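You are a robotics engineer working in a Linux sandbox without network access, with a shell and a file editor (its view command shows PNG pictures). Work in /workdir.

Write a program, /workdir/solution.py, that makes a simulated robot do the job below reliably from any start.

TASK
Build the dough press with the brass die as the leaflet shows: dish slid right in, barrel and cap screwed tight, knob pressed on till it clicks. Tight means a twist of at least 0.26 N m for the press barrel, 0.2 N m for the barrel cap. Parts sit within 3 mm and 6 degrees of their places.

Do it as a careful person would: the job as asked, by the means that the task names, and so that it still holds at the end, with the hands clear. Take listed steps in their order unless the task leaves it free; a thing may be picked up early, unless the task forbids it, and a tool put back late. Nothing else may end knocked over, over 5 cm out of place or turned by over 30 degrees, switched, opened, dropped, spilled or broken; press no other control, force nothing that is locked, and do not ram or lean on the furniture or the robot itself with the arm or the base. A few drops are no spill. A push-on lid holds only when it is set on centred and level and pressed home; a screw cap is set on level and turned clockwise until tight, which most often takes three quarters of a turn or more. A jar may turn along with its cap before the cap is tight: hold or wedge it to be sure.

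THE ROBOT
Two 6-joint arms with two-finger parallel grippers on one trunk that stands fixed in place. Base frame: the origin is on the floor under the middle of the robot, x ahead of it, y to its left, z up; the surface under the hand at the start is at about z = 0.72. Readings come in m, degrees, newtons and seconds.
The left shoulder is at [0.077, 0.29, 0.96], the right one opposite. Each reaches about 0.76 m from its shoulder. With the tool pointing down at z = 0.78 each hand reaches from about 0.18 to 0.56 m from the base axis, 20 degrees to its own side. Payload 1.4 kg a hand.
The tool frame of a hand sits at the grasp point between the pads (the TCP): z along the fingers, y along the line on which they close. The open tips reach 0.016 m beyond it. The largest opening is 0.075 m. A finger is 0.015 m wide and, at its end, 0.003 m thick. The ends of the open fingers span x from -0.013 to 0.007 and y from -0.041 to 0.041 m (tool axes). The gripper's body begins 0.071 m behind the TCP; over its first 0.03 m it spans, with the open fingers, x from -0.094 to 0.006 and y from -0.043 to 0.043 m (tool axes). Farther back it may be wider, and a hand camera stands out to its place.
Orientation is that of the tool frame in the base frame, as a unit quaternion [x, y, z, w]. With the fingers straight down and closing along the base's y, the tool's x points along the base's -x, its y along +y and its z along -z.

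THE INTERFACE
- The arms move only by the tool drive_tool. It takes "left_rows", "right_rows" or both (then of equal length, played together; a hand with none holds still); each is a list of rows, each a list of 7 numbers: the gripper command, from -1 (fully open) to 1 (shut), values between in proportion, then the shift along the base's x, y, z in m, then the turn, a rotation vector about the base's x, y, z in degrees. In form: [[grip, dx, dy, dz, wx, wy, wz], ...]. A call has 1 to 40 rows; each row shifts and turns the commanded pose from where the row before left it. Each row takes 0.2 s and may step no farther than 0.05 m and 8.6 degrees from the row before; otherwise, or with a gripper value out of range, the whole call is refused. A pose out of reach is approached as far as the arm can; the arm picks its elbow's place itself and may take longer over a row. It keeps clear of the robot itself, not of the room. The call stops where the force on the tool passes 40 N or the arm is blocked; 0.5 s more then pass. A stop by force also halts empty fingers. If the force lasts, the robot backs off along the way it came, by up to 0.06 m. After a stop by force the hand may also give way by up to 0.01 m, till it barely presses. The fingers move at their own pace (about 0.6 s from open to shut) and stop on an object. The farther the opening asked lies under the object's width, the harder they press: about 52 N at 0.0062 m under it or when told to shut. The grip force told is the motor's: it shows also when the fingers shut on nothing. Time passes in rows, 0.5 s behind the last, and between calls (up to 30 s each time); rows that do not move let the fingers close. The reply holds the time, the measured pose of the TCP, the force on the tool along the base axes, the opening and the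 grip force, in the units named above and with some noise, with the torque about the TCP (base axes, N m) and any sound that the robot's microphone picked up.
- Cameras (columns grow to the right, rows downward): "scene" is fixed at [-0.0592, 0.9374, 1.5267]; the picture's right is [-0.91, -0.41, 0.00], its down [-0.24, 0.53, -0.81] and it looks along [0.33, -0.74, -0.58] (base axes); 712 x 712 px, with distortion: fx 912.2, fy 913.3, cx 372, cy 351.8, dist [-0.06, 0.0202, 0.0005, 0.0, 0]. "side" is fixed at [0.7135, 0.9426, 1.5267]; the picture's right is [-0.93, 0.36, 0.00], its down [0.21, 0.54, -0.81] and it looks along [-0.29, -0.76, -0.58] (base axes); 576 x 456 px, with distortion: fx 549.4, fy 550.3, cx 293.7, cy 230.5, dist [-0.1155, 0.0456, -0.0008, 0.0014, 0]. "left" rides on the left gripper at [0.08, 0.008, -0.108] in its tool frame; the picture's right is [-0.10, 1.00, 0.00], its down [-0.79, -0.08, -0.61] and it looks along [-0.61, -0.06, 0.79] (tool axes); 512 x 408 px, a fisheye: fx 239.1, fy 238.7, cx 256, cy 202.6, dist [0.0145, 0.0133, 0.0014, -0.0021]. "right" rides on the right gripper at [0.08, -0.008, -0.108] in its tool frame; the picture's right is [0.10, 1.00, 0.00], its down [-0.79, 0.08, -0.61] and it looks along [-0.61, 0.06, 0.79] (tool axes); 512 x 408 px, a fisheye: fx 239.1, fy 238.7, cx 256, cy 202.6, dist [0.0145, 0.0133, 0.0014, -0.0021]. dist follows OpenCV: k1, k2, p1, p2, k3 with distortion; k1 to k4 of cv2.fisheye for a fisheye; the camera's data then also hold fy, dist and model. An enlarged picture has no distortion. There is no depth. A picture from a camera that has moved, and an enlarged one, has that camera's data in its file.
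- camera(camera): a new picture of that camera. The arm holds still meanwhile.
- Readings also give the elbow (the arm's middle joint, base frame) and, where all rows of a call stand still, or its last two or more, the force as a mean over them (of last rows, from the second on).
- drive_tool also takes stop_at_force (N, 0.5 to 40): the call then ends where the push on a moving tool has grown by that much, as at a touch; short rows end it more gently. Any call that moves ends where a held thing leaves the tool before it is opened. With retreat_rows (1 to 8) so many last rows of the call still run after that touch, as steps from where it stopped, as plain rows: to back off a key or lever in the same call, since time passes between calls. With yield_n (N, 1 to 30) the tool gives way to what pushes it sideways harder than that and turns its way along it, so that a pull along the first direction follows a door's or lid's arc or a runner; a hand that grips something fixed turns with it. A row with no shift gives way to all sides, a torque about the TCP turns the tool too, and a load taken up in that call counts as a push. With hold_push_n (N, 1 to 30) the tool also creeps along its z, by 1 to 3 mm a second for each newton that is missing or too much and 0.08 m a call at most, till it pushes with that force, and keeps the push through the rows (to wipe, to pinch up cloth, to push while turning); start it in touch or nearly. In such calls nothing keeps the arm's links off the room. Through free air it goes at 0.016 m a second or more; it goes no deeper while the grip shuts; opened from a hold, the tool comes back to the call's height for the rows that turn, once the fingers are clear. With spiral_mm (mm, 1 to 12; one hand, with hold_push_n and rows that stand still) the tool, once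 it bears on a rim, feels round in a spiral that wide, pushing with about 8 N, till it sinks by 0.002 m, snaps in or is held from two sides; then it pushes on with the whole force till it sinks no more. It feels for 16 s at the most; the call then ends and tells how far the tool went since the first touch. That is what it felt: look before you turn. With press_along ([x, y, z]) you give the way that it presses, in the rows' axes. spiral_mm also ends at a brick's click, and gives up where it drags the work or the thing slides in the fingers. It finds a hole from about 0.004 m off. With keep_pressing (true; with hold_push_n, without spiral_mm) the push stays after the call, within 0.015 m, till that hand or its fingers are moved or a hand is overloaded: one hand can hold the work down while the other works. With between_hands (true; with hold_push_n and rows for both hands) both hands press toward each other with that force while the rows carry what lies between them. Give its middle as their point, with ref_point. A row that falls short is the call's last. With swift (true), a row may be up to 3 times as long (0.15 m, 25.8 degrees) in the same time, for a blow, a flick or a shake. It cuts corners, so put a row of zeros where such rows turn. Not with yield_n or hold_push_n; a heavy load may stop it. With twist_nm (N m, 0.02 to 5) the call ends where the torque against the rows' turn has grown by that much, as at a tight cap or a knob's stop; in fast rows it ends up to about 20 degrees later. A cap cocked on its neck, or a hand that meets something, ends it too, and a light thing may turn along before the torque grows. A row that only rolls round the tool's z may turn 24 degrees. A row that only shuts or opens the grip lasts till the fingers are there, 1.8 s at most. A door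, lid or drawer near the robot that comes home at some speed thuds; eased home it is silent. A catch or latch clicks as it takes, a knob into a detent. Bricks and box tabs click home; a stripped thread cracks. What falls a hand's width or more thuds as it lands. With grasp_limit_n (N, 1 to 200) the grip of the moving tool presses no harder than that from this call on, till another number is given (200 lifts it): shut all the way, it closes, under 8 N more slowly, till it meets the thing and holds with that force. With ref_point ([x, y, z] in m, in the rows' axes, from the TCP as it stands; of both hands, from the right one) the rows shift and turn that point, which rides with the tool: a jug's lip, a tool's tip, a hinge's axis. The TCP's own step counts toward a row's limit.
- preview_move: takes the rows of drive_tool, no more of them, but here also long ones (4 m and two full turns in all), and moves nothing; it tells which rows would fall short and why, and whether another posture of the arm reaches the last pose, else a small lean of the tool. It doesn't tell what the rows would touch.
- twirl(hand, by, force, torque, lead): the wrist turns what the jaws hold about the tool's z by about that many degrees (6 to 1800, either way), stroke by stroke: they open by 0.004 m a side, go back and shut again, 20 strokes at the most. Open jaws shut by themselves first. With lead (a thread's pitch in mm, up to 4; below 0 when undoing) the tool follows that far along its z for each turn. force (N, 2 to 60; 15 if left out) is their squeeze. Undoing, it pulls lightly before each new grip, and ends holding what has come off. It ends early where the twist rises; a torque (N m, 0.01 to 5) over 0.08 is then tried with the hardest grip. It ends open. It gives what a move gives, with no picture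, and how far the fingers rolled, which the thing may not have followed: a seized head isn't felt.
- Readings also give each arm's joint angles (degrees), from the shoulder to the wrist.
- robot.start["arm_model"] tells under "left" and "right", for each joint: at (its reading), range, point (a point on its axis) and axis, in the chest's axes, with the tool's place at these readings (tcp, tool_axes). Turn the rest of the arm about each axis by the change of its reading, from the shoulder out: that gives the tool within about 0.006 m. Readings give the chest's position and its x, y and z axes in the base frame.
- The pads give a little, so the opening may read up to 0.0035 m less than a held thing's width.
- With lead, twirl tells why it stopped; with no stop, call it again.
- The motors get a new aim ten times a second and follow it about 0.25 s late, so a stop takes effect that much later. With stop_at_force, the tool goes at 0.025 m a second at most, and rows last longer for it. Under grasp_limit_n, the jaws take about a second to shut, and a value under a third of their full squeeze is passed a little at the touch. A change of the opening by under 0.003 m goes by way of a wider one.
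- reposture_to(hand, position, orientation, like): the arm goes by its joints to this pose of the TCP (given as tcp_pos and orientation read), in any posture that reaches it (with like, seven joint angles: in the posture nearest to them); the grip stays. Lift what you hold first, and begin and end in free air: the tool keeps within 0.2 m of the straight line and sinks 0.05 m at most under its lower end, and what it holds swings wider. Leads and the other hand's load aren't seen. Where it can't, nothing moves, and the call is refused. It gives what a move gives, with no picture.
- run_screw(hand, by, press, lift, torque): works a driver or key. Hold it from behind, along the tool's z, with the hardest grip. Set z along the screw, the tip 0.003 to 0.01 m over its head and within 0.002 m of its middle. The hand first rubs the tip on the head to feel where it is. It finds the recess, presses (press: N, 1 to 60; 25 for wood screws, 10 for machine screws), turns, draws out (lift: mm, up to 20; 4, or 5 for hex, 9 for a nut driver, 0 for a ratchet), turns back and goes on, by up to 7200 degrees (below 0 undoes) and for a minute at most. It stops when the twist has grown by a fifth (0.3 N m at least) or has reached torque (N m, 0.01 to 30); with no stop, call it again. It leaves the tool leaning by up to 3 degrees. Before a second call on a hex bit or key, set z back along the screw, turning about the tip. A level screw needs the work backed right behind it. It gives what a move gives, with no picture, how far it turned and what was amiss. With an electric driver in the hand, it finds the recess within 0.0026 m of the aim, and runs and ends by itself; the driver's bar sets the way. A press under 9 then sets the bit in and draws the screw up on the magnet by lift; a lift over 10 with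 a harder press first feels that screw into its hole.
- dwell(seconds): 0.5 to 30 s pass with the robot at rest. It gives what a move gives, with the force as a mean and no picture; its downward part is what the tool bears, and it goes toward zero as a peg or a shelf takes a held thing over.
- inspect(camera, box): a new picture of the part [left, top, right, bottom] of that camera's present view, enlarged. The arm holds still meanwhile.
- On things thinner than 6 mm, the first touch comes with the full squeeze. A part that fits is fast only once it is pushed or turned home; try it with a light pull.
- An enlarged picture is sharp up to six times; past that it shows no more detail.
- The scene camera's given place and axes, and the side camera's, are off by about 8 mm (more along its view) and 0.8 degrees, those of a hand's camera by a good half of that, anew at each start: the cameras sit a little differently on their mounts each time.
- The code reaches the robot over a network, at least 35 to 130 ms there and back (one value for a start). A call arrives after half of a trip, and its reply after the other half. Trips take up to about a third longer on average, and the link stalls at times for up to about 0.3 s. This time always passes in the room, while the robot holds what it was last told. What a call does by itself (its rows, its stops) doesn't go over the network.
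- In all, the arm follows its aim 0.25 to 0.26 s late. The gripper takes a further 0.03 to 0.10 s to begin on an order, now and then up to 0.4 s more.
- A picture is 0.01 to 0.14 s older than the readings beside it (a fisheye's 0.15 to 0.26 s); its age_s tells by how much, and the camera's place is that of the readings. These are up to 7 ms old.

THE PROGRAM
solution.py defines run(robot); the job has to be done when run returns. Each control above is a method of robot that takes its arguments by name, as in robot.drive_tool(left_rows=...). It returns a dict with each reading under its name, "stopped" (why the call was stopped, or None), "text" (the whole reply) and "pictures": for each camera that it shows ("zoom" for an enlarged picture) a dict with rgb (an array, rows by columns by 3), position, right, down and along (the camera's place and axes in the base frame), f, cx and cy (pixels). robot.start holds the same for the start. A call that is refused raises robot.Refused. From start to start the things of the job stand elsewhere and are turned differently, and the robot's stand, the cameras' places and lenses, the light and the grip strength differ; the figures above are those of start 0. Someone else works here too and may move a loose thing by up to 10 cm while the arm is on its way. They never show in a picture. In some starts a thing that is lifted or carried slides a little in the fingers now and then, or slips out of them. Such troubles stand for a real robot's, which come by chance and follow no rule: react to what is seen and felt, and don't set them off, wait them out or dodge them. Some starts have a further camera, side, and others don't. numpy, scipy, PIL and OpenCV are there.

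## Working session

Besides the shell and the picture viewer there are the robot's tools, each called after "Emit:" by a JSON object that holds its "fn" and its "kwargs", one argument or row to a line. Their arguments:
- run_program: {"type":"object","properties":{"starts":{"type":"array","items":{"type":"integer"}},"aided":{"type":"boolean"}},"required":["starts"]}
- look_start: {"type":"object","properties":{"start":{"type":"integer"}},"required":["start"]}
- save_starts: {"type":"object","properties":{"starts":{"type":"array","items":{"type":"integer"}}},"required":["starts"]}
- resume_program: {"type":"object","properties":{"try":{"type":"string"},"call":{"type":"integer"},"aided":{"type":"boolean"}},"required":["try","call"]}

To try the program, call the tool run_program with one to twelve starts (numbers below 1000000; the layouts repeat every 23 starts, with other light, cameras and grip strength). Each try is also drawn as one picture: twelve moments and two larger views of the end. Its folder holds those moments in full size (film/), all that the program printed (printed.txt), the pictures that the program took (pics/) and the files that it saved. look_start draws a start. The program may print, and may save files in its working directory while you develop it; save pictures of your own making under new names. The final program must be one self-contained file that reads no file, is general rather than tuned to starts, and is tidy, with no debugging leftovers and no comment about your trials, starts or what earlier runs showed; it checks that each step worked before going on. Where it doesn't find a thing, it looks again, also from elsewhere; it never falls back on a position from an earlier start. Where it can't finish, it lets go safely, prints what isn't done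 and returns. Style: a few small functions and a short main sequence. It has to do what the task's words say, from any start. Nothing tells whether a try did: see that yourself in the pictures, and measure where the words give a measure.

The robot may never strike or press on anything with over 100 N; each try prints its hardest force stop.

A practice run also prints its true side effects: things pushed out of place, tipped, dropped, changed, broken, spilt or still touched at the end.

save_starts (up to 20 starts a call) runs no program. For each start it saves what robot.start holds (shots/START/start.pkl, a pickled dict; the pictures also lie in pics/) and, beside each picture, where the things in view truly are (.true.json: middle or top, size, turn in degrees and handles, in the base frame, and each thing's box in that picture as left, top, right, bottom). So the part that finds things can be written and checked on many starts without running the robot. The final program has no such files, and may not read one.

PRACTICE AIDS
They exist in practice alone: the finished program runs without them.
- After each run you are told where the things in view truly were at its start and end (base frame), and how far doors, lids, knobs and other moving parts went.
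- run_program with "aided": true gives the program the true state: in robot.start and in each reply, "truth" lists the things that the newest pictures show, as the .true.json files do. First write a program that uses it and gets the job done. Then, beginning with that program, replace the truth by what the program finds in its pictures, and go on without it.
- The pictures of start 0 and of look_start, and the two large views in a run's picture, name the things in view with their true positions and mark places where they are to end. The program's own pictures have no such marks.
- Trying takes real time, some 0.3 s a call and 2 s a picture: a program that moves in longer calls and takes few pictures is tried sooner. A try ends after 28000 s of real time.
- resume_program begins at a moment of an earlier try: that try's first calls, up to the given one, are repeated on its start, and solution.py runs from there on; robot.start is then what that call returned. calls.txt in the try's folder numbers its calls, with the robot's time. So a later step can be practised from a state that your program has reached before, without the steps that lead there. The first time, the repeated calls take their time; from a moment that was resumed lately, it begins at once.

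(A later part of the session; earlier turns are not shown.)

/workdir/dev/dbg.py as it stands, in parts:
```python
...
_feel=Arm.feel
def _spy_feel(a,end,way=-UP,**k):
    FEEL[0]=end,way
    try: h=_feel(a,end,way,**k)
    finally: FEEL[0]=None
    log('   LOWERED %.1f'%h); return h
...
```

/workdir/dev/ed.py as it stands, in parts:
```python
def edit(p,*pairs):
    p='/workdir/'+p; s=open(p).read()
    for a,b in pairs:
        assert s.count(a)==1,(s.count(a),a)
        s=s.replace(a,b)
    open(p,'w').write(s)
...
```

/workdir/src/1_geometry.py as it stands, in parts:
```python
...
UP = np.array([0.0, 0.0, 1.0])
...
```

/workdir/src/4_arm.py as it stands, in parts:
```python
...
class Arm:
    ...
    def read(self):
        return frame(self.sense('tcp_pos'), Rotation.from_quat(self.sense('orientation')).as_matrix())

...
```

```bash
cd /workdir && cat src/5_*.py src/6_*.py
```

```text
# ---------------------------------------------------------------- the bench: where things are, and ways round them

OVERHEAD = TABLE + 0.13     # a height that clears loose things whose places are not known


class Bench:
    def __init__(self, robot):
        self.arms = [Arm(robot, 'left'), Arm(robot, 'right')]
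        self.places = {}        # name: last known pose, of all that is not yet part of the press
        self.origins = {}       # name: the spot where it was first seen
        self.unsure = set()     # things that may no longer be there
        self.built = []
        self.floor = OVERHEAD   # the hands stay above this

    def knows(self, name):
        return name in self.places and name not in self.unsure

    def note(self, name, pose):
        self.places[name] = pose if tilt(pose) > 7 else frame(pose[:3, 3], spin(heading(pose[:3, 0])))
        self.origins.setdefault(name, np.r_[pose[:2, 3], TABLE])
        self.unsure.discard(name)

    def lose(self, name):
        self.unsure.add(name)
        return Trouble(f'the {name} is not where it was')

    def stand(self):
        return self.places['stand']

    def on_axis(self, height):
        """The upright pose on the press's axis, so many millimetres over the table."""
        return self.stand() @ frame(UP * height * MM)

    def axis(self):
        return self.stand()[:3, 3]

    def home(self, name):
        return self.stand() @ frame(seat(name))

    def at_press(self, pose):
        return norm(pose[:2, 3] - self.axis()[:2]) < 0.06

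    def press(self, height=0):
        """The press as built so far, as one thing about a point of its axis; only fast parts lend outlines."""
        shifts = {name: seat(name) - UP * height * MM for name in ('stand', *self.built)}
        return Thing([part + np.r_[shift, 0, 0, 0, 0] for name, shift in shifts.items() for part in THINGS[name].solids],
                     [(points + shift, colour) for name, shift in shifts.items() if name in ('stand', *SCREWED)
                      for points, colour in THINGS[name].edges])

    def measure(self, view, name, doubts, *guesses):
        """Fits the press, or a part that the press may hide in places."""
        view.screens = [] if name == 'stand' else [(self.stand(), self.press().solids)]
        return view.fit(self.press() if name == 'stand' else THINGS[name], doubts, *guesses)

    def gaps(self, poses, balls, skip=()):
        """For each tool pose (rows) the balls' gap to the table, the shelf, the robot and each thing (columns)."""
        points = np.array([apply(pose, balls[:, :3]) for pose in poses])
        edge = self.stand()[0, 3] + 0.14 if 'stand' in self.places else 0.47
        shelf = np.maximum(edge - points[..., 0], TABLE + 0.27 - points[..., 2])
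        things = {**self.places, **{name: self.home(name) for name in self.built}}
        gaps = [points[..., 2] - self.floor + 0.012, shelf, distance(points, np.eye(4), ROBOT)]
        gaps += [distance(points, pose, THINGS[name].solids) for name, pose in things.items() if name not in skip]
        return (np.array(gaps) - balls[:, 3]).min(2).T

    def risk(self, arm, poses, balls, skip=()):
        """A cost that grows as the balls come near things, or the arm near its limits."""
        slack = min(arm.slack(pose) for pose in poses)
        if slack < 0:
            return 100 - 100 * slack
        gaps = self.gaps(poses, balls, skip).min(0)
        return np.sum(((0.012 - gaps).clip(0) / 0.008) ** 3) + (max(0.04 - slack, 0) / 0.017) ** 2

    def way(self, arm, goal):
        """A short path to the goal that keeps clear of everything; near its ends it may come as close as they do."""
        start, balls = arm.pose(), arm.balls()
        ends = self.gaps([start, goal], balls, [arm.load])

        def cost(path):
            poses = along([start, *path], 0.02, 10)
            spots, gaps = np.array([pose[:3, 3] for pose in poses]), self.gaps(poses, balls, [arm.load])
            wanted = np.minimum(*(end_gaps + 0.2 * norm(spots - end[:3, 3], axis=1)[:, None]
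                                  for end_gaps, end in zip(ends, (start, goal))))
            near, nearer = (max((wanted.clip(None, gap) - gaps).max(), 0) for gap in (0.03, 0.008))
            too_far = max(-min(arm.slack(pose) for pose in poses[::2]), 0)
            return (near / 0.012) ** 2 + (nearer / 0.003) ** 2 + (too_far / 0.01) ** 2 + len(poses) / 10

        paths = [[*crossing(arm, raised(arm, start, height, first), raised(arm, goal, height, last)), goal]
                 for height in (0, 0.1, 0.14, 0.18, 0.22, 0.26, 0.3, 0.34) for first, last in product((0, 0.07), repeat=2)
                 if height == 0 or TABLE + height > min(start[2, 3], goal[2, 3])]
        return cheapest([(cost(path), *path) for path in paths], 'goal')

    def travel(self, arm, goal):
        stopped = arm.move(*self.way(arm, goal), pace=0.03)
        if arm.load:
            arm.check_grip()
        if stopped or norm(offset(arm.pose(), goal)[:3]) > 0.04:
            raise Trouble(f'the {arm.side} hand did not get to its goal')

    def park(self, arm):
        goal = frame([0.29, 1.3 * arm.base[1], TABLE + 0.25], tool(0, 15))
        if norm(offset(arm.pose(), goal)[:3]) > 0.04:
            self.travel(arm, goal)

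    def reach(self, arm, goal, opening=OPEN):
        """Takes an empty hand to the goal, with the other one out of the way."""
        self.park(self.arms[arm is self.arms[0]])
        arm.opening = min(opening, OPEN)
        self.travel(arm, goal)

    def viewpoint(self, arm, target, swing, lean, away):
        """A safe tool pose, leaning about as asked, whose camera sees the target over the fingertips."""
        def pose(lean):
            rotation = tool(arm.bearing(target) + swing, lean)
            return frame(target[:3, 3] - rotation @ (away * unit(np.array([-0.3, 0, 1])) + arm.mount[:3, 3]), rotation)

        return pose(min(range(-10, 61, 5), key=lambda trial: ((trial - lean) / 20) ** 2
                        + self.risk(arm, [pose(trial)], hand_balls(OPEN))))


def raised(arm, pose, height, back):
    """The pose lifted to a height over the table, and drawn towards the shoulder till it is within reach."""
    inward = unit((arm.base - pose[:3, 3]) * [1, 1, 0])
    pose = shifted(pose, UP * max(TABLE + height - pose[2, 3], 0) + inward * back)
    for _ in range(8):
        if arm.slack(pose) > 0 or norm((pose[:3, 3] - arm.base)[:2]) < 0.3:
            break
        pose = shifted(pose, inward * 0.012)
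    return pose


def crossing(arm, start, goal):
    """Both poses and one half way, which makes the hand turn round by the front, as its wrist must."""
    half = spin((arm.yaw(goal) - arm.yaw(start)) / 2)
    early, late = swung(start, start[:3, 3], half), swung(goal, goal[:3, 3], half.T)
    return start, nudged(early, offset(late, early) / 2), goal


def cheapest(plans, name):
    cost, *plan = min(plans, key=lambda plan: plan[0], default=[np.inf])
    if cost > 60:
        raise Trouble(f'no hand can get at the {name}')
    return plan


# ---------------------------------------------------------------- choosing grips

SLIDE = 0.018       # how far the dish is slid between the rails
OVER_RAILS = 0.02
ROLL = 8            # degrees by which its gripped side leads on the way down


def gripping(name, place, yaw, lean):
    """The tool pose that grips a part standing at the place."""
    thing, rotation = THINGS[name], tool(yaw, lean)
    behind = spin(yaw)[:, 0] * (7 if thing.tip > 20 else 3.5) * MM
    return frame(place[:3, 3] + UP * thing.tip * MM - behind - rotation @ PAD, rotation)


def rolled(grasp):
    """The dish's rotation with the side down that is nearer to the hand."""
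    return turn([0, np.radians(ROLL) * np.sign(grasp[0, 3]), 0])


def hover(name):
    """The height at which a part is brought over the press: it would clear it even if it had slid down."""
    return THINGS[name].rim + THINGS[name].top - THINGS[name].tip + 15


def effort(arm, place, lean):
    return (lean / 25) ** 2 + (norm((place[:3, 3] - arm.base)[:2]) / 0.4) ** 2


def plan_round(bench, name):
    """The arm, its pose in the part's frame, and the turn between gripping and fitting a round part."""
    thing, place, plans = THINGS[name], bench.places[name], []
    both = np.vstack([hand_balls(min((thing.width + 22) * MM, OPEN)), hand_balls(thing.width * MM)[:16]])
    narrow = hand_balls((thing.width + 8) * MM)
    for arm, lean in product(bench.arms, range(20, 61, 5)):
        def pick_cost(yaw):
            pose = gripping(name, place, yaw, lean)
            return bench.risk(arm, [drawn_back(pose, back) for back in (0, 0.025, 0.05)], both, [name])

        def fit_cost(yaw):
            poses = [gripping(name, bench.on_axis(height), yaw, lean) for height in (thing.seat, hover(name))]
            return bench.risk(arm, poses, narrow, [name])

        costs, yaws = zip(*(min((cost(arm.bearing(spot) + swing) + (swing / 70) ** 2, arm.bearing(spot) + swing)
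                                for swing in range(-80, 81, 10))
                            for cost, spot in ((pick_cost, place), (fit_cost, bench.stand()))))
        grasp = inv(place) @ gripping(name, place, yaws[0], lean)
        plans.append((sum(costs) + effort(arm, place, lean), arm, grasp, yaws[1] - yaws[0]))
    return cheapest(plans, name)


def plan_dish(bench):
    """The arm, its pose in the dish's frame, and the dish's way from beside the stand to over the rails."""
    place, home, plans = bench.places['dish'], bench.home('dish'), []
    walls = [((side * 36.3, y), facing) for side in (-1, 1) for y in (-44, -30) for facing in (90, -90)]
    walls += [((x, -61.3), facing) for x in (-15, 0, 15) for facing in (0, 180)]
    entries = [(0, -0.095, OVER_RAILS), (0.088, -SLIDE, OVER_RAILS), (-0.088, -SLIDE, OVER_RAILS)]
    for arm, ((x, y), facing), lean in product(bench.arms, walls, range(5, 46, 5)):
        grasp = gripping('dish', frame([x * MM, y * MM, 0]), facing, lean)
        slide = [home @ grasp, home @ frame([0, -SLIDE, 0.005], rolled(grasp)) @ grasp]
        cost = bench.risk(arm, slide, hand_balls(0.012), ['dish']) + effort(arm, place, 2 * max(lean - 20, 0))
        if cost > 100:
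            continue
        loaded = np.vstack([hand_balls(0.003), as_balls(inv(grasp), THINGS['dish'].skin)])

        def entry_cost(entry):
            poses = [home @ frame(spot) @ grasp for spot in (entry, (0, -SLIDE, OVER_RAILS))]
            towards_leaflet = max(home[0, :3] @ entry, 0)
            return bench.risk(arm, poses, loaded, ['dish']) + 3 * abs(entry[0]) + 100 * towards_leaflet

        entering, entry = min((entry_cost(entry), entry) for entry in entries)
        for either_way in (place, place @ frame(rotation=spin(180))):
            poses = [drawn_back(either_way @ grasp, back) for back in (0, 0.05)]
            plans.append((cost + entering + bench.risk(arm, poses, hand_balls(0.025), ['dish']),
                          either_way, arm, grasp, entry))
    bench.places['dish'], *plan = cheapest(plans, 'dish')
    return plan


def plan_toppled(bench, name):
    """The arm, and its pose in the frame of a lying part, from which a change of lean stands the part up."""
    place, plans = bench.places[name], []
    balls = hand_balls(min((THINGS[name].width + 22) * MM, OPEN))
    for arm, side, lean, height in product(bench.arms, (0, 1), range(-40, 61, 5), (45, 60, 75)):
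        rotation = tool(heading(place[:3, 2]) + 180 * side, lean)
        pose = frame(apply(place, UP * height * MM) - rotation @ [-0.002, 0, 0.006], rotation)
        later = lean + tilt(place) * (1 - 2 * side)
        cost = bench.risk(arm, [drawn_back(pose, back) for back in (0, 0.025, 0.05)], balls, [name])
        plans.append((cost + ((later - 10) / 40) ** 6 + effort(arm, place, lean) + height / 30, arm, inv(place) @ pose))
    return cheapest(plans, name)


def plan_strokes(bench, name):
    """The arm, the lean, and the widest run of yaws in which the hand can go round a part on the press."""
    plans, balls = [], hand_balls((THINGS[name].width + 16) * MM)
    for arm, lean in product(bench.arms, range(20, 61, 5)):
        yaws = arm.bearing(bench.stand()) + np.arange(50, -51, -10)
        risks = [bench.risk(arm, [gripping(name, bench.home(name), yaw, lean)], balls, [name]) for yaw in yaws]
        plans += [(max(risks[first:last + 1]) + effort(arm, bench.stand(), lean) + 25 / (last - first),
                   arm, lean, yaws[first], yaws[last]) for last in range(len(yaws)) for first in range(last - 1)]
    return cheapest(plans, name)


# ---------------------------------------------------------------- finding things

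FOUND = 0.5     # the share of its outlines at which a thing counts as seen where it is expected,
SURE = 0.62     # and where it is not
RAISED = 0.012  # the height of the gasket's rest
LOOKOUTS = [(0.47, 0.03), (0.45, 0.22), (0.44, -0.22), (0.55, 0.3), (0.52, -0.33), (0.36, 0.1), (0.36, -0.1),
            (0.58, 0.12), (0.56, -0.12), (0.36, 0.38), (0.36, -0.38)]


def bulk(name, pose):
    return apply(pose, THINGS[name].skin)


def candidates(view, name, middle, stray):
    """The spots round the middle that best show the thing's colours, the best first."""
    thing, span = THINGS[name], np.arange(-0.27, 0.27, 0.003)
    spots = middle + np.array(list(product(span, span, [RAISED if name == 'gasket' else 0])))
    scores = 1 - norm(spots - middle, axis=1)
    for points, colour in [thing.patches[0], patch('-' + thing.colour, (75, 10))] if stray else thing.patches:
        scores = scores * view.shows(spots[:, None] + points, colour)
        spots, scores = spots[scores > 0.06], scores[scores > 0.06]
    while len(spots):
        best = spots[scores.argmax()]
        yield best
        apart = norm(spots - best, axis=1) > 0.04
        spots, scores = spots[apart], scores[apart]


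def resting(name, pose):
    """The doubt about the pose of a loose thing."""
    return doubt(8, 4, 5) if tilt(pose) else doubt(8, 2.5, 0.5, 8 if len(THINGS[name].yaws) > 1 else 0.1)


def locate(bench, arm, name):
    """Measures a loose thing afresh."""
    place = bench.places[name]
    pose, share = bench.measure(arm.look(bulk(name, place), 0.02), name, resting(name, place), place)
    if share < FOUND:
        raise bench.lose(name)
    bench.note(name, pose)


def rest_under(view, gasket):
    """The rest's pose: the turn in which its bars show the sharpest edges."""
    def sharpness(rest):
        bars = np.array([[(x, y, 12) for y in range(-30, 31, 2)] for x in (-17, -9, 9, 17)]) * MM
        sides = [sample(view.rgb, view.project(apply(rest, bars + [x * MM, 0, 0]))) for x in (-0.9, 0.9)]
        return np.nan_to_num(norm(sides[0] - sides[1], axis=-1)).clip(0, 25).sum()

    return max((frame(gasket[:3, 3] - RAISED * UP, spin(yaw)) for yaw in range(0, 180, 2)), key=sharpness)


def perforated(view, pose):
    """Whether a dark disc shows the noodle die's ring of eight holes."""
    rings = view.project(apply(pose, np.array([lathe((radius, 12)) for radius in (11, 12.5, 14)])))
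    shade = np.log(np.nan_to_num(sample(view.rgb, rings)).sum(2) + 12)
    return abs(np.fft.rfft(shade, norm='forward')[:, 8]).max() > 0.12


def identify(bench, arm, name, spot, stray):
    """Looks closely at a likely spot, and notes what stands there; a stray part may also lean or lie."""
    guesses = [frame(spot, spin(yaw)) for yaw in THINGS[name].yaws] + [shifted(pose, spot) for pose in toppled(name)] * stray
    view = arm.look(np.vstack([bulk(name, guess) for guess in guesses]), 0.02)
    doubts = doubt(15, 10, 10) if stray else resting(name, frame()) if arm.calibrated else doubt(25, 25, 3.5, 10)
    if name in ('knob', 'noodle die'):
        name = 'noodle die' if perforated(view, bench.measure(view, 'noodle die', doubts, *guesses)[0]) else 'knob'
    pose, share = bench.measure(view, name, doubts, *guesses)
    if len(guesses) > 1:
        pose, share = bench.measure(view, name, doubts, pose)
    if share > SURE and not bench.knows(name):
        bench.note(name, pose if stray else shifted(pose, UP * (spot[2] - pose[2, 3])))
        if name == 'gasket' and not stray:
            bench.note('rest', rest_under(view, bench.places[name]))


def survey(bench, middle, names):
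    """Looks at the table round the middle, and closely at whatever seems to be one of the named things."""
    arm = bench.arms[int(middle[1] < 0)]
    bench.reach(arm, bench.viewpoint(arm, frame(middle), 0, 20, 0.4), 0.004)
    whole = arm.look()
    for name in names:
        stray = name in bench.places and name != 'stand'
        others = [other for other in bench.places if bench.knows(other) and other != 'rest'
                  and not (stray and other == 'stand' and name != 'cap')]
        free = (spot for spot in candidates(whole, name, middle, stray)
                if all(distance(spot + 0.005 * UP, bench.places[other], THINGS[other].solids) > 0.01 for other in others))
        for spot in islice(free, 4 if stray else 2):
            if not bench.knows(name):
                identify(bench, arm, name, spot, stray)


def search(bench, needed, also=()):
    """Surveys where the needed things last were, then from one lookout after another, till they are found."""
    for x, y in [bench.places[name][:2, 3] for name in needed if name in bench.unsure] + LOOKOUTS:
        missing = [name for name in needed if not bench.knows(name)]
        if missing:
            bench.floor = max(OVERHEAD, TABLE + bench.press().top * MM * ('stand' in missing) + 0.02)
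            survey(bench, np.array([x, y, TABLE]), [*missing, *also])
    for name in needed:
        if not bench.knows(name):
            raise Trouble(f'the {name} cannot be found')


def see_press(bench, view, name, pose, doubts):
    """Corrects the stand's place from a view of the press with a part, at the pose, on or over it."""
    for part in THINGS[name].solids:
        view.cover(apply(pose, surface(part)))
    height, view.screens = min(THINGS[name].rest, THINGS['cap'].rest), []
    if sum(len(spots) for _, spots, _, _ in view.outlines(bench.press(), bench.stand())) < 50:
        return
    origin, share = view.fit(bench.press(height), doubts, bench.on_axis(height))
    if share < FOUND - 0.1:
        raise bench.lose('stand')
    bench.note('stand', origin)
    bench.note('stand', bench.on_axis(-height))


def line_up(bench, arm, doubts):
    """Measures the held part, and the press under it, in one picture; looks wider if the part has slid."""
    name, ring = arm.load, apply(bench.on_axis(min(THINGS[arm.load].rim, 186)), lathe((30, 0)))
    lower_end = THINGS[name].skin[THINGS[name].skin[:, 2] < 0.03]
    for scale, margin, enough in ((1, 0.006, SURE), (5, 0.04, FOUND)):
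        view = arm.look(np.vstack([apply(arm.held(), lower_end), ring]), margin)
        pose, share = bench.measure(view, name, arm.sliding(scale), arm.held())
        if share > enough:
            arm.hold = inv(arm.pose()) @ pose
            return see_press(bench, view, name, pose, doubts)
    raise Trouble(f'the {name} does not sit in the fingers as it should')


def over_seat(bench, arm, name):
    """How many millimetres over its seat a part lies on the press; infinite if it is askew or not there."""
    thing, top = THINGS[name], frame(UP * THINGS[name].top * MM)
    guess = shifted(bench.home(name), UP * (thing.rest - thing.seat) / 2 * MM)
    view = arm.look(np.vstack([bulk(name, guess), apply(bench.on_axis(min(thing.seat, 75)), lathe((35, 0)))]), 0.01)
    for scale, enough in ((1, SURE), (3, SURE), (0.5, FOUND)):
        pose, share = bench.measure(view, name, scale * doubt(4, 5, 3, 3 if name == 'dish' else 0.1), guess)
        if share > enough:
            break
    else:
        bench.unsure.add(name)
        return np.inf
    bench.note(name, pose)
    see_press(bench, view, name, pose, doubt(4, 4, 1, 2))
    x, y, z = offset(pose @ top, bench.home(name) @ top)[:3] / MM
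    askew = offset(pose, bench.home(name))[3:] * [1, 1, name == 'dish']
    return z if np.hypot(x, y) < 2.7 and np.degrees(norm(askew)) < 4.5 else np.inf


# ---------------------------------------------------------------- calibration

def solve_errors(bench, stand_sights, finger_sights):
    """Finds both arms' errors, and the stand's place, that explain all sights; returns the worst miss."""
    first, lift = bench.stand(), frame(UP * 0.06)
    tips = np.array([PAD + [0, side * OPEN / 2, 0] for side in (-1, 1)])

    def unpack(values):
        errors = USUAL_ERRORS + values[3:].reshape(2, -1) * ERROR_SPREAD
        return dict(zip(bench.arms, errors)), nudged(first, np.r_[values[:2] * 0.1, 0, 0, 0, values[2]])

    def misses(values):
        errors, stand = unpack(values)
        rows = [offset(arm.actual(read, errors[arm]) @ arm.eye(errors[arm]) @ seen @ lift, stand @ lift)
                / doubt(1, 1, 0.3).diagonal() for arm, read, seen in stand_sights]
        rows += [(apply(arm.eye(errors[arm]) @ seen, tips) - tips).ravel() / (0.4 * MM) for arm, seen in finger_sights]
        return np.concatenate([*rows, values])

    result = least_squares(misses, np.zeros(3 + 2 * len(USUAL_ERRORS)), method='lm', max_nfev=150)
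    errors, bench.places['stand'] = unpack(result.x)
    for arm in bench.arms:
        arm.errors = errors[arm]
    return abs(result.fun).max()


def calibrate(bench):
    """Has each hand look at the stand from several sides, and at its own fingertips."""
    stand_sights, finger_sights, worst = [], [], np.inf
    views = (0, 12, 0.34), (40, 25, 0.33), (0, 40, 0.35), (-40, 25, 0.32), (0, 10, 0.28), (20, 20, 0.38), (-20, 30, 0.38)
    for arm in bench.arms:
        for swing, lean, away in views:
            bench.reach(arm, bench.viewpoint(arm, bench.on_axis(30), swing, lean, away))
            if sum(sight[0] is arm for sight in finger_sights) < 2:
                tips = fingertips(float(arm.sense('finger_gap')))
                view = arm.look(apply(arm.pose(), np.vstack([points for points, _ in tips.edges])), 0.012, fingers=True)
                pose, share = view.fit(tips, doubt(5, 5, 0.5), arm.pose())
                if share > FOUND:
                    finger_sights.append((arm, inv(view.pose) @ pose))
            view = arm.look(bulk('stand', bench.stand()), 0.02)
            pose, share = view.fit(THINGS['stand'], doubt(20, 20, 3.5, 6), bench.stand())
            if share > SURE:
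                stand_sights.append((arm, arm.read(), inv(view.pose) @ pose))
                worst = solve_errors(bench, stand_sights, finger_sights)
            if sum(sight[0] is arm for sight in stand_sights) == 5:
                break
        else:
            worst = np.inf
        if worst > 4.5:
            bench.unsure.add('stand')
            raise Trouble(f'the {arm.side} arm could not be calibrated')
        arm.calibrated = True
```

```bash
cd /workdir && cat src/7_*.py dev/dbg.py dev/full.py build.sh
```

```text
# ---------------------------------------------------------------- the steps

# Where a part is tried on the press, one after the other: millimetres ahead of the hand and across.
TRIES = [(0, 0), (0, 0), (-1, 0), (1, 0), (0, 1), (0, -1), (-2, 0), (2, 0), (-1.5, 1.5), (1.5, -1.5), (-1.5, -1.5),
         (1.5, 1.5), (-3, 0), (3, 0)]


def take(bench, arm, name, grasp):
    """Grips a part with the tool at grasp in the part's frame, and lifts it free."""
    thing, planned = THINGS[name], bench.places[name]
    bench.reach(arm, drawn_back(planned @ grasp, max(thing.top - thing.tip + 20, 50) * MM), (thing.width + 22) * MM)
    for back in (0.015, 0):
        locate(bench, arm, name)
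        if norm(offset(bench.places[name], planned)[:3]) > 0.015:
            raise Trouble(f'the {name} has been moved')
        goal = drawn_back(bench.places[name] @ grasp, back)
        arm.move(goal)
        arm.settle(goal, 1.5 if back else 0.7)
    bench.unsure.add(name)
    miss = (inv(arm.pose()) @ bench.places[name] - inv(grasp))[:3, 3]
    arm.grip(name, shifted(inv(grasp), miss * [1, 0, 1]))
    arm.shift(UP * (30 + bench.at_press(planned) * max(thing.rim - thing.seat - 10, 0)) * MM)
    arm.check_grip()


def over(arm, spot, height, by=0):
    """The tool pose that holds the part upright, so many millimetres over a spot, and turned by so many degrees."""
    return frame(spot + UP * height * MM, spin(by) @ righted(arm.held()[:3, :3])) @ inv(arm.hold)


def set_down(bench, arm):
    """Stands the held part on the table, on a free spot where a thing has stood before."""
    name = arm.load
    balls = np.vstack([hand_balls(arm.opening + 0.014), as_balls(arm.hold, THINGS[name].skin)]) + [0, 0, 0, 0.005]
    spot, by = cheapest([(bench.risk(arm, [over(arm, spot, height, by) for height in (8, 50)], balls, [name])
                          + 5 * norm(spot - arm.held()[:3, 3]) + (by / 90) ** 2, spot, by)
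                         for spot in bench.origins.values() for by in range(-180, 180, 20)], 'table')
    bench.travel(arm, over(arm, spot, hover(name) - THINGS[name].rim, by))
    arm.feel(spot)
    bench.note(name, frame(np.r_[arm.held()[:2, 3], TABLE], righted(arm.held()[:3, :3])))
    arm.let_go()


def put_on(bench, arm, by):
    """Sets the held part on the press; where it catches, it is lifted and tried a little to the side."""
    name, thing = arm.load, THINGS[arm.load]
    bench.travel(arm, over(arm, bench.axis(), hover(name), by))
    line_up(bench, arm, doubt(6, 3, 1, 4))
    arm.way_out = [arm.pose()]
    arm.move(over(arm, bench.axis(), thing.rim + 8))
    arm.settle(over(arm, bench.axis(), thing.rim + 6), 1.5)
    line_up(bench, arm, doubt(2, 2, 1, 2))
    height, tries = thing.rim + 1, list(TRIES)
    while tries:
        spot = bench.axis() + spin(arm.yaw(arm.pose())) @ [*tries.pop(0), 0] * MM
        arm.settle(over(arm, spot, height + 3), 0.6)
        before, height = height, thing.rest + arm.feel(spot + UP * thing.rest * MM)
        if height > thing.rest + thing.play:
            line_up(bench, arm, doubt(2, 2, 1, 2))
            height = (arm.held()[2, 3] - bench.axis()[2]) / MM
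        if height < thing.rest + thing.play:
            return
        if height < before - 10:
            tries = list(TRIES)
    raise Trouble(f'the {name} does not go into its place')


def slide_dish(bench, arm, entry):
    """Carries the dish in under the ring, lowers it one side first, feels for the rail, and slides it to the stop."""
    def carrying(x, y, z, rotation=np.eye(3)):
        return bench.home('dish') @ frame((x, y, z), rotation) @ inv(arm.hold)

    def feel_to(axis, value, way, firmness):
        end = apply(inv(bench.home('dish')), arm.held()[:3, 3])
        end[axis] = value
        return arm.feel(apply(bench.home('dish'), end), way * bench.stand()[:3, axis], firmness)

    bench.travel(arm, carrying(*entry))
    line_up(bench, arm, doubt(6, 3, 1, 4))
    arm.settle(carrying(*entry), 2.5)
    arm.way_out = [carrying(0, -SLIDE, OVER_RAILS), carrying(*entry)]
    arm.move(arm.way_out[0])
    arm.settle(carrying(0, -SLIDE, 0.016), 2)
    line_up(bench, arm, doubt(2, 2, 1, 2))
    low = np.sign(inv(arm.hold)[0, 3])
    arm.settle(carrying(-low * 0.007, -SLIDE, 0.016, rolled(inv(arm.hold))), 1.5)
    feel_to(2, 0, -1, 3)
    short = feel_to(0, low * 0.001, low, 2)
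    if abs(short) > 7:
        raise Trouble('the dish does not go between the rails')
    arm.settle(carrying(-low * short * MM, -SLIDE, 0.003), 1.5, 4)
    feel_to(2, 0, -1, 2)
    feel_to(1, 0, 1, 3)


def place(bench, name):
    """Fetches a part and lays it in its place; returns the arm that did it."""
    search(bench, [name])
    bench.floor = TABLE
    if tilt(bench.places[name]) > 45:
        arm, grasp = plan_toppled(bench, name)
        take(bench, arm, name, grasp)
        set_down(bench, arm)
    arm, grasp, plan = plan_dish(bench) if name == 'dish' else plan_round(bench, name)
    take(bench, arm, name, grasp)
    (slide_dish if name == 'dish' else put_on)(bench, arm, plan)
    arm.let_go()
    return arm


def stroke(arm, axis, degrees, **options):
    """Turns the hand clockwise round an upright axis."""
    start = arm.pose()
    turns = np.linspace(0, -degrees, int(np.ceil(degrees / 5)) + 1)
    return arm.follow([swung(start, axis, spin(angle)) for angle in turns], **options)


def is_tight(arm, axis):
    """Goes on by a few degrees at a time; tells whether the twist grows to well over what is asked."""
    for count in range(10):
        stroke(arm, axis, 2.5)
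        twist = arm.sense('wrist_torque')[2]
        if twist > 0.5 or (twist < 0.15 and count > 2):
            break
    return twist > 0.5


def screw(bench, arm, name, height, lean, first, last):
    """Turns a part on the press clockwise, stroke by stroke, till it is tight."""
    thing = THINGS[name]
    for _ in range(1800 // int(first - last)):
        arm.settle(gripping(name, bench.on_axis(height), first, lean), 1, 4)
        arm.grip(name, inv(arm.pose()) @ bench.on_axis(height))
        if stroke(arm, bench.axis(), first - last, twist_nm=0.25) and is_tight(arm, bench.axis()):
            return arm.let_go()
        height = max(height - (first - last) / 180, thing.seat)
        arm.spread((thing.width + 16) * MM)
        yaws = np.linspace(arm.yaw(arm.pose()), first, 7)
        arm.move(*(gripping(name, bench.on_axis(height), yaw, lean) for yaw in yaws), pace=0.012)
    raise Trouble(f'the {name} does not come tight')


def press_home(bench, arm, height, lean, yaw):
    """Presses the knob harder and harder till it snaps on."""
    arm.settle(gripping('knob', bench.on_axis(height), yaw, lean))
    arm.grip('knob', inv(arm.pose()) @ bench.on_axis(height))
    arm.feel(bench.home('knob')[:3, 3], firmness=11)
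    arm.let_go()


def fasten(bench, name):
    """Screws or presses a part that lies loose on the press; returns the arm that did it."""
    thing, (arm, lean, first, last) = THINGS[name], plan_strokes(bench, name)
    first = first if name in SCREWED else (first + last) / 2
    above = max(thing.top - thing.tip + 20, 50) * MM
    bench.reach(arm, drawn_back(gripping(name, bench.on_axis(thing.rest), first, lean), above), (thing.width + 16) * MM)
    height = thing.seat + over_seat(bench, arm, name)
    if height > thing.rest + thing.play + 1:
        raise Trouble(f'the {name} does not lie ready')
    arm.move(gripping(name, bench.on_axis(height), first, lean))
    if name in SCREWED:
        screw(bench, arm, name, height, lean, first, last)
    else:
        press_home(bench, arm, height, lean, first)
    return arm


def lies_ready(bench, name):
    """Whether an earlier attempt has left the part in its place, if only loosely."""
    if bench.knows(name) and not bench.at_press(bench.places[name]):
        return False
    thing, arm = THINGS[name], min(bench.arms, key=lambda arm: norm(arm.base - bench.axis()))
    bench.reach(arm, bench.viewpoint(arm, bench.on_axis(thing.rest), 0, 20, 0.24))
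    return over_seat(bench, arm, name) < thing.rest - thing.seat + 2.5


def fit_part(bench, name):
    thing = THINGS[name]
    search(bench, ['stand'])
    if not lies_ready(bench, name) and over_seat(bench, place(bench, name), name) > thing.rest - thing.seat + 2.5:
        raise Trouble(f'the {name} does not lie in its place')
    bench.floor = TABLE
    loose = name in SCREWED or name == 'knob' and not any('snap' in arm.heard for arm in bench.arms)
    if loose and over_seat(bench, fasten(bench, name), name) > 2.5:
        raise Trouble(f'the {name} is not home')
    del bench.places[name]
    bench.built.append(name)


def prepare(bench):
    search(bench, ['stand'])
    if not all(arm.calibrated for arm in bench.arms):
        calibrate(bench)
    search(bench, PARTS, ['noodle die'])


# ---------------------------------------------------------------- when a step has not worked

def clear_hands(bench):
    """Leaves both hands empty and above the things."""
    for arm in bench.arms:
        if arm.load and arm.way_out:
            arm.move(*arm.way_out)
        if arm.load and arm.load in bench.unsure:
            with suppress(Trouble):
                set_down(bench, arm)
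        if arm.load and arm.load in bench.unsure:
            with suppress(Trouble):
                arm.feel(np.r_[arm.held()[:2, 3], TABLE])
        if arm.load:
            arm.let_go()
        if arm.pose()[2, 3] < TABLE + 0.2 or bench.built and bench.at_press(arm.pose()):
            arm.move(raised(arm, drawn_back(arm.pose(), 0.04), 0.2, 0))


def attempt(bench, step, *arguments):
    """Does a step; where it goes wrong, frees the hands and begins it afresh."""
    for tries_left in range(5, -1, -1):
        try:
            return step(bench, *arguments)
        except Trouble:
            clear_hands(bench)
            if not tries_left:
                raise


def run(robot):
    bench = Bench(robot)
    try:
        attempt(bench, prepare)
        for name in PARTS:
            attempt(bench, fit_part, name)
        for arm in bench.arms:
            attempt(bench, Bench.park, arm)
    except Trouble as trouble:
        print(f'Stopped: {trouble}. Not fitted: {", ".join(PARTS[len(bench.built):]) or "none"}.')




# ======== debugging wrapper (development only)
import pickle, sys, time, traceback
np.set_printoptions(precision=2, suppress=True, linewidth=220)
LOG = open('log.txt', 'w'); REC = []; TRUTH = {}; COUNT = [0]; CLOCK = [0]
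NAMES={'press stand':'stand','catch dish':'dish','stick die':'die','noodle die':'noodle die','press gasket':'gasket','gasket rest':'rest','press barrel':'barrel','press plunger':'plunger','barrel cap':'cap','palm knob':'knob','leaflet':'leaflet'}
def log(*a): print(*a, file=LOG, flush=True)
def mmdeg(v): return np.r_[v[:3]*1e3, np.degrees(v[3:])]
def true_places():
    out={}
    for n,t in TRUTH.items():
        T=frame([*t['centre'][:2],t['foot_top_z'][0]],spin(t['yaw'])); out[n]=T@frame([0,-.0965,0],spin(90)) if n=='leaflet' else T@frame([0,.005,0]) if n=='stand' else T
    return out
def note_truth(r):
    for t in r.get('truth') or []:
        if t['name'] in NAMES:
            n=NAMES[t['name']]; o=TRUTH.get(n); held=BENCH[0] is not None and n in [a.load for a in BENCH[0].arms]
            if o and not held and not o.get('held') and (norm(np.subtract(o['centre'],t['centre']))>.0025 or abs(o['tilt']-t['tilt'])>3 or n=='stand' and abs(o['yaw']-t['yaw'])>1): log('   MOVED',n,o['centre'],o['yaw'],'@',o['call'],'->',t['centre'],t['yaw'],'tilt',t['tilt'],'@',COUNT[0])
            TRUTH[n]=dict(t,call=COUNT[0],held=held)
def say_truth(*names):
    for n in names:
        t=TRUTH.get(n)
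        if t: log('   TRUE',n,t['centre'],'yaw',t['yaw'],'tilt',t['tilt'],t['foot_top_z'],'@',t['call'],{k:v for k,v in t.items() if k not in('name','centre','yaw','tilt','foot_top_z','call','box','size','held')})
class Spy:
    def __init__(s,robot): s._r=robot; s.start=robot.start; s.Refused=robot.Refused; note_truth(robot.start)
    def __getattr__(s,name):
        def call(**k):
            r=getattr(s._r,name)(**k); COUNT[0]+=1; note_truth(r)
            if 'time' in r:
                CLOCK[0]=r['time']
                h=k.get('hand') or ('left' if 'left_rows' in k else 'right'); rows=k.get(h+'_rows',[])
                extra=[l for l in r['text'].split('\n') if not l.startswith(('left_','right_','time','chest','truth','left joints','right joints')) and l.strip()]
                log(f"#{COUNT[0]} {r['time']} {h[0]} n{len(rows)}",{a:(np.round(b,3).tolist() if not isinstance(b,str) else b) for a,b in k.items() if 'rows' not in a} or '','p',np.round(np.array(r[h+'_tcp_pos'])*1e3,1).tolist(),'F',r[h+'_contact_force'],'T',r[h+'_wrist_torque'],'gap %.1f'%(r[h+'_finger_gap']*1e3),r[h+'_grasp_force'],'STOP '+str(r['stopped']) if r['stopped'] else '',' '.join(extra)[:400])
            return r
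        return call
_init=View.__init__
def _spy_init(s,picture,pose,wood):
    _init(s,picture,pose,wood); s.rec=dict(pic={k:v for k,v in picture.items() if k!='rgb'},jpg=cv2.imencode('.png',picture['rgb'])[1],pose=pose,wood=wood,call=COUNT[0],fits=[],truth={k:dict(v) for k,v in TRUTH.items()},tag=TAG[0]); REC.append(s.rec)
View.__init__=_spy_init
TAG=['']
def tag(t): TAG[0]=t; log('==',t)
_fit=View.fit
def _spy_fit(s,thing,doubt,*g):
    out=_fit(s,thing,doubt,*g); name=next((n for n,t in THINGS.items() if t is thing),'press' if thing.solids else 'tips'); guess=min(g,key=lambda x:norm(offset(x,out[0])*[30,30,30,1,1,1]))
    s.rec['fits'].append(dict(name=name,thing=(thing.solids,thing.edges) if name not in THINGS else None,guess=guess,guesses=g,doubt=doubt,out=out,screens=list(s.screens),clear=np.packbits(s.clear>0)))
    tp=true_places().get(name); e=''
    if tp is not None and 'stand' in BENCH[0].places and 'stand' in TRUTH: e='err '+str(((out[0]-tp)[:3,3]-(BENCH[0].stand()-true_places()['stand'])[:3,3]).round(4)*1e3)
    log(f'   pic {len(REC)-1} fit {name} share {out[1]:.2f} moved',mmdeg(offset(out[0],guess)).round(1),'at',(out[0][:3,3]*1e3).round(1),e); return out
View.fit=_spy_fit
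BENCH=[None]
_binit=Bench.__init__
def _spy_binit(s,r): _binit(s,r); BENCH[0]=s
Bench.__init__=_spy_binit
def _wrap(n):
    f=globals().get(n)
    if f is None: return
    def g(*a,**k):
        what=[x for x in a if isinstance(x,(str,list,tuple)) and len(str(x))<30]; old=TAG[0]; tag(n+' '+' '.join(map(str,what)) if what else n)
        try:
            r=f(*a,**k)
            if n.startswith('plan_'): log('   ->',[x.side if isinstance(x,Arm) else (round(float(x)) if not isinstance(x,np.ndarray) else 'lean %.0f yaw %.0f'%(np.degrees(np.arccos(-x[2,2])),heading(-x[:3,0]))) for x in r] if n!='plan_dish' else (r[0].side,(r[1][:3,3]*1e3).round(),'lean %.0f'%np.degrees(np.arccos(-r[1][2,2])),r[2]))
            if n=='over_seat': log('   -> %.1f'%r)
            if n in('put_on','slide_dish','screw','press_home'): say_truth(*[x for x in ('stand',BENCH[0].arms[0].load or BENCH[0].arms[1].load or a[2]) if isinstance(x,str)])
            return r
        finally: TAG[0]=old
    globals()[n]=g
for _n in 'survey lies_ready calibrate take put_on slide_dish screw fasten press_home over_seat plan_round plan_dish plan_strokes clear_hands set_down'.split():
    if _n!='lies_ready': _wrap(_n)
_sh=Arm.shift; FEEL=[None]
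def _spy_sh(a,s):
    r=_sh(a,s)
    if FEEL[0] is not None and a.load: end,way=FEEL[0]; d=a.held()[:3,3]-end; log('   height %.1f lateral'%(-d@way*1e3),(across(d,way)*1e3).round(1),'s',(a.strain*1e3).round())
    return r
Arm.shift=_spy_sh
_feel=Arm.feel
def _spy_feel(a,end,way=-UP,**k):
    FEEL[0]=end,way
    try: h=_feel(a,end,way,**k)
    finally: FEEL[0]=None
    log('   LOWERED %.1f'%h); return h
Arm.feel=_spy_feel
_lu=line_up
def line_up(bench,arm,d):
    h=arm.hold; _lu(bench,arm,d); m=mmdeg(offset(arm.hold,h))
    if norm(m[:3])>4 or norm(m[3:])>4: log('   SLID',arm.load,m.round())
_cheap=cheapest
def cheapest(plans,name):
    c=round(min([p[0] for p in plans]+[999]),1)
    if name!='goal' or c>8: log('   cost',name,c)
    return _cheap(plans,name)
_solve=solve_errors
def solve_errors(*a):
    w=_solve(*a); log('   worst %.1f'%w); return w
def _tinit(s,m): Exception.__init__(s,m); log('TROUBLE',m)
Trouble.__init__=_tinit
_fitpart=fit_part
def fit_part(bench,name):
    _fitpart(bench,name); checkpoint(bench,name)
_prep=prepare
def prepare(bench):
    _prep(bench); T=true_places()
    if 'stand' in T: log('found',' '.join(n[:3]+str(mmdeg(offset(p,bench.stand()@inv(T['stand'])@T[n]))[[0,1,5] if n in('dish','leaflet','rest') else [0,1]].round().astype(int)) for n,p in bench.places.items() if n in T and n!='stand'))
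    checkpoint(bench,'prep')
_run=run
def checkpoint(bench,name):
    pickle.dump(dict(arms=[{k:v for k,v in vars(a).items() if k not in('robot','state')} for a in bench.arms],bench={k:v for k,v in vars(bench).items() if k!='arms'},count=COUNT[0],truth=TRUTH),open(f'state_{name}.pkl','wb')); log('CHECKPOINT',name,'call',COUNT[0])
def restore(robot,path):
    D=pickle.load(open(path,'rb')); bench=Bench.__new__(Bench); vars(bench).update(D['bench']); bench.arms=[]; COUNT[0]=D['count']; TRUTH.update(D['truth'])
    for d in D['arms']:
        a=Arm.__new__(Arm); vars(a).update(d); a.robot=robot; a.state=robot.start; bench.arms.append(a)
    BENCH[0]=bench
    return bench
def finish():
    pickle.dump(REC,open('rec.pkl','wb')); log('END calls',COUNT[0],'cpu',round(time.process_time()))
def guarded(f):
    def run(robot):
        try: f(Spy(robot))
        except Exception:
            log(traceback.format_exc()); print(traceback.format_exc()[-300:])
        finish()
    return run
@guarded
def run(robot): _run(robot)
#!/bin/bash
# ./build.sh            -> final program;  ./build.sh dev/exp.py -> with debugging wrapper and that experiment
cd /workdir
if [ -z "$1" ]; then cat src/[1-9]_*.py > solution.py; else cat src/[1-9]_*.py dev/dbg.py "$@" > solution.py; fi
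python3 -m py_compile solution.py && wc -l solution.py
```

```bash
cd /workdir && python3 - <<'E'
exec(open('/workdir/dev/ed.py').read())
edit('dev/dbg.py',("def _spy_feel(a,end,way=-UP,**k):","def _spy_feel(a,end,way=-UP,*r,**k):"),("h=_feel(a,end,way,**k)","h=_feel(a,end,way,*r,**k)"),
("plan_round plan_dish plan_strokes","plan_round plan_dish plan_toppled plan_strokes"))
E
./build.sh dev/full.py; cat dev/plans.py; cat dev/ed.py; time python3 dev/plans.py 2>&1 | tail -30
```

```text
1488 solution.py
exec(open('/workdir/dev/load.py').read())
import time
C=[]
_c=cheapest
def cheapest(plans,name):
    C.append(min([p[0] for p in plans]+[999])); p=min(plans,key=lambda p:p[0]); return list(p[1:])
def setpose(a,T):
    r=a.reading(T); a.state=dict(a.state); a.state[a.side+'_tcp_pos']=r[:3,3]; a.state[a.side+'_orientation']=Rotation.from_matrix(r[:3,:3]).as_quat()
for k in (map(int,sys.argv[1:]) if sys.argv[1:] else range(23)):
    b=Bench(fake(k)); b.places=layout(k); lf=b.places.pop('leaflet',None); b.floor=TABLE; s=f'{k:2d}'; t=time.time()
    for n in ORDER:
        a,g,plan=plan_dish(b) if n=='dish' else plan_round(b,n); th=THINGS[n]
        s+=f' |{n[:3]} {a.side[0]} c{C[-1]:.0f} l{np.degrees(np.arccos(-g[2,2])):.0f}'
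        if n=='dish': s+=f' {g[0,3]*1e3:.0f},{g[1,3]*1e3:.0f} e{np.sign(plan[0]):.0f}'
        a.opening=min((th.width+22)*MM,OPEN); b.way(a,drawn_back(b.places[n]@g,max(th.top-th.tip+20,50)*MM)); w1=C[-1]
        setpose(a,shifted(b.places[n]@g,UP*.022)); a.load=n; a.hold=inv(g); a.opening=th.width*MM
        goal=b.home(n)@frame(plan)@g if n=='dish' else over(a,b.axis(),hover(n),plan)
        b.way(a,goal); w2=C[-1]; a.load=None
        if max(w1,w2)>6: s+=f' W{w1:.0f},{w2:.0f}'
        setpose(a,drawn_back(b.home(n)@g if n=='dish' else shifted(goal,-UP*(hover(n)-th.seat)*MM),max(th.top-th.tip+30,50)*MM))
        if th.rest>th.seat:
            a2,l,f,la=plan_strokes(b,n); s+=f' S{a2.side[0]}{l},{f-la:.0f}'
        del b.places[n]; b.built.append(n)
    print(s,f'{time.time()-t:.0f}s',flush=True)
def edit(p,*pairs):
    p='/workdir/'+p; s=open(p).read()
    for a,b in pairs:
        assert s.count(a)==1,(s.count(a),a)
        s=s.replace(a,b)
    open(p,'w').write(s)
def between(p,a,b,new):
    p='/workdir/'+p; s=open(p).read(); i=s.index(a); j=s.index(b,i) if b else len(s)
    open(p,'w').write(s[:i]+new+s[j:])
 0 |dis r c1 l20 -12,-61 e0 |die l c2 l20 |gas l c2 l20 |bar l c2 l20 Sl20,100 |plu r c4 l40 |cap l c2 l20 Sl20,100 |kno l c2 l20 13s
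 1 |dis r c10 l45 -25,-61 e-1 |die l c3 l20 |gas l c4 l20 |bar l c3 l25 Sl20,100 |plu l c4 l40 |cap r c3 l35 Sl30,100 |kno l c5 l40 12s
 2 |dis r c1 l20 -12,-61 e0 |die l c3 l20 |gas l c2 l20 |bar l c2 l20 Sl20,100 |plu r c3 l35 |cap r c2 l25 Sl20,100 |kno l c2 l25 13s
 3 |dis r c1 l20 -18,-61 e0 |die l c3 l20 |gas l c3 l20 |bar l c2 l20 Sl20,100 |plu l c3 l35 |cap r c3 l30 Sl20,100 |kno l c2 l30 13s
 4 |dis r c3 l20 36,-47 e0 |die r c5 l30 |gas l c5 l40 |bar l c6 l45 Sr35,80 |plu r c6 l50 |cap r c5 l45 Sr45,80 |kno l c6 l50 13s
 5 |dis r c1 l20 18,-61 e0 |die r c3 l20 |gas l c4 l35 |bar r c3 l25 Sr20,100 |plu r c4 l35 |cap r c2 l25 Sr20,100 |kno l c5 l45 14s
 6 |dis r c1 l20 -18,-61 e-1 |die l c3 l20 |gas l c3 l20 |bar l c2 l20 Sl20,100 |plu r c4 l35 |cap r c2 l25 Sl20,100 |kno l c7 l50 13s
 7 |dis r c1 l20 -12,-61 e0 |die l c3 l20 |gas l c4 l30 |bar l c3 l30 Sr20,100 |plu r c4 l40 |cap r c2 l30 Sr20,100 |kno l c4 l35 14s
 8 |dis r c1 l20 3,-61 e0 |die l c3 l20 |gas l c2 l20 |bar l c2 l20 Sl20,100 |plu l c4 l35 |cap l c3 l25 Sl20,100 |kno l c3 l30 14s
 9 |dis r c1 l20 -12,-61 e0 |die r c3 l20 |gas l c2 l20 |bar r c2 l20 Sr20,100 |plu r c3 l30 |cap r c2 l20 Sr20,100 |kno l c3 l35 14s
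10 |dis r c1 l20 3,-61 e0 |die l c3 l20 |gas l c3 l20 |bar l c3 l25 Sl20,100 |plu l c5 l40 |cap l c3 l30 Sl25,100 |kno l c3 l30 13s
11 |dis r c2 l25 20,-61 e1 |die l c5 l35 |gas l c4 l35 |bar l c5 l45 Sl45,80 |plu r c7 l60 |cap r c6 l50 Sl50,80 |kno l c6 l50 12s
12 |dis r c1 l20 -12,-61 e-1 |die l c2 l20 |gas l c2 l20 |bar l c2 l20 Sl20,100 |plu r c3 l30 |cap r c2 l20 Sl20,100 |kno l c4 l35 14s
13 |dis r c3 l25 36,-49 e0 |die l c3 l20 |gas l c2 l20 |bar l c2 l20 Sl20,100 |plu l c4 l35 |cap l c3 l25 Sl20,100 |kno l c3 l25 13s
14 |dis r c1 l20 -12,-61 e0 |die l c4 l30 |gas l c4 l30 |bar l c4 l35 Sl35,100 |plu r c6 l50 |cap r c4 l40 Sl40,80 |kno l c4 l40 13s
15 |dis r c1 l20 18,-61 e0 |die l c3 l25 |gas l c3 l25 |bar l c3 l30 Sl30,100 |plu l c6 l45 |cap l c4 l35 Sl35,100 |kno l c4 l35 12s
16 |dis r c1 l20 -12,-61 e0 |die l c3 l25 |gas l c3 l25 |bar l c3 l30 Sr30,100 |plu r c5 l45 |cap r c3 l35 Sr35,100 |kno l c4 l35 13s
17 |dis r c6 l20 -36,-41 e-1 |die l c3 l20 |gas l c2 l20 |bar l c2 l20 Sr20,100 |plu r c2 l30 |cap r c1 l20 Sr20,100 |kno l c2 l20 13s
18 |dis r c1 l20 -12,-61 e-1 |die l c3 l20 |gas l c2 l20 |bar l c2 l20 Sl20,100 |plu l c3 l25 |cap r c2 l25 Sl20,100 |kno l c3 l30 13s
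19 |dis r c2 l20 -12,-61 e0 |die l c4 l25 |gas l c3 l25 |bar l c3 l30 Sr20,100 |plu r c4 l40 |cap r c3 l30 Sr30,100 |kno l c4 l35 13s
20 |dis r c1 l20 -12,-61 e0 |die l c3 l20 |gas l c2 l20 |bar l c2 l20 Sr20,100 |plu r c3 l35 |cap r c2 l25 Sr20,100 |kno l c3 l25 13s
21 |dis r c1 l20 -12,-61 e0 |die l c3 l20 |gas l c3 l20 |bar l c3 l25 Sl20,100 |plu r c5 l45 |cap r c3 l35 Sl25,100 |kno l c3 l30 13s
22 |dis r c1 l15 -13,-61 e0 |die l c3 l20 |gas l c3 l20 |bar l c3 l25 Sl20,100 |plu r c4 l45 |cap r c3 l35 Sl30,100 |kno l c4 l35 14s
real	5m4.814s
user	4m56.103s
sys	0m2.863s
```

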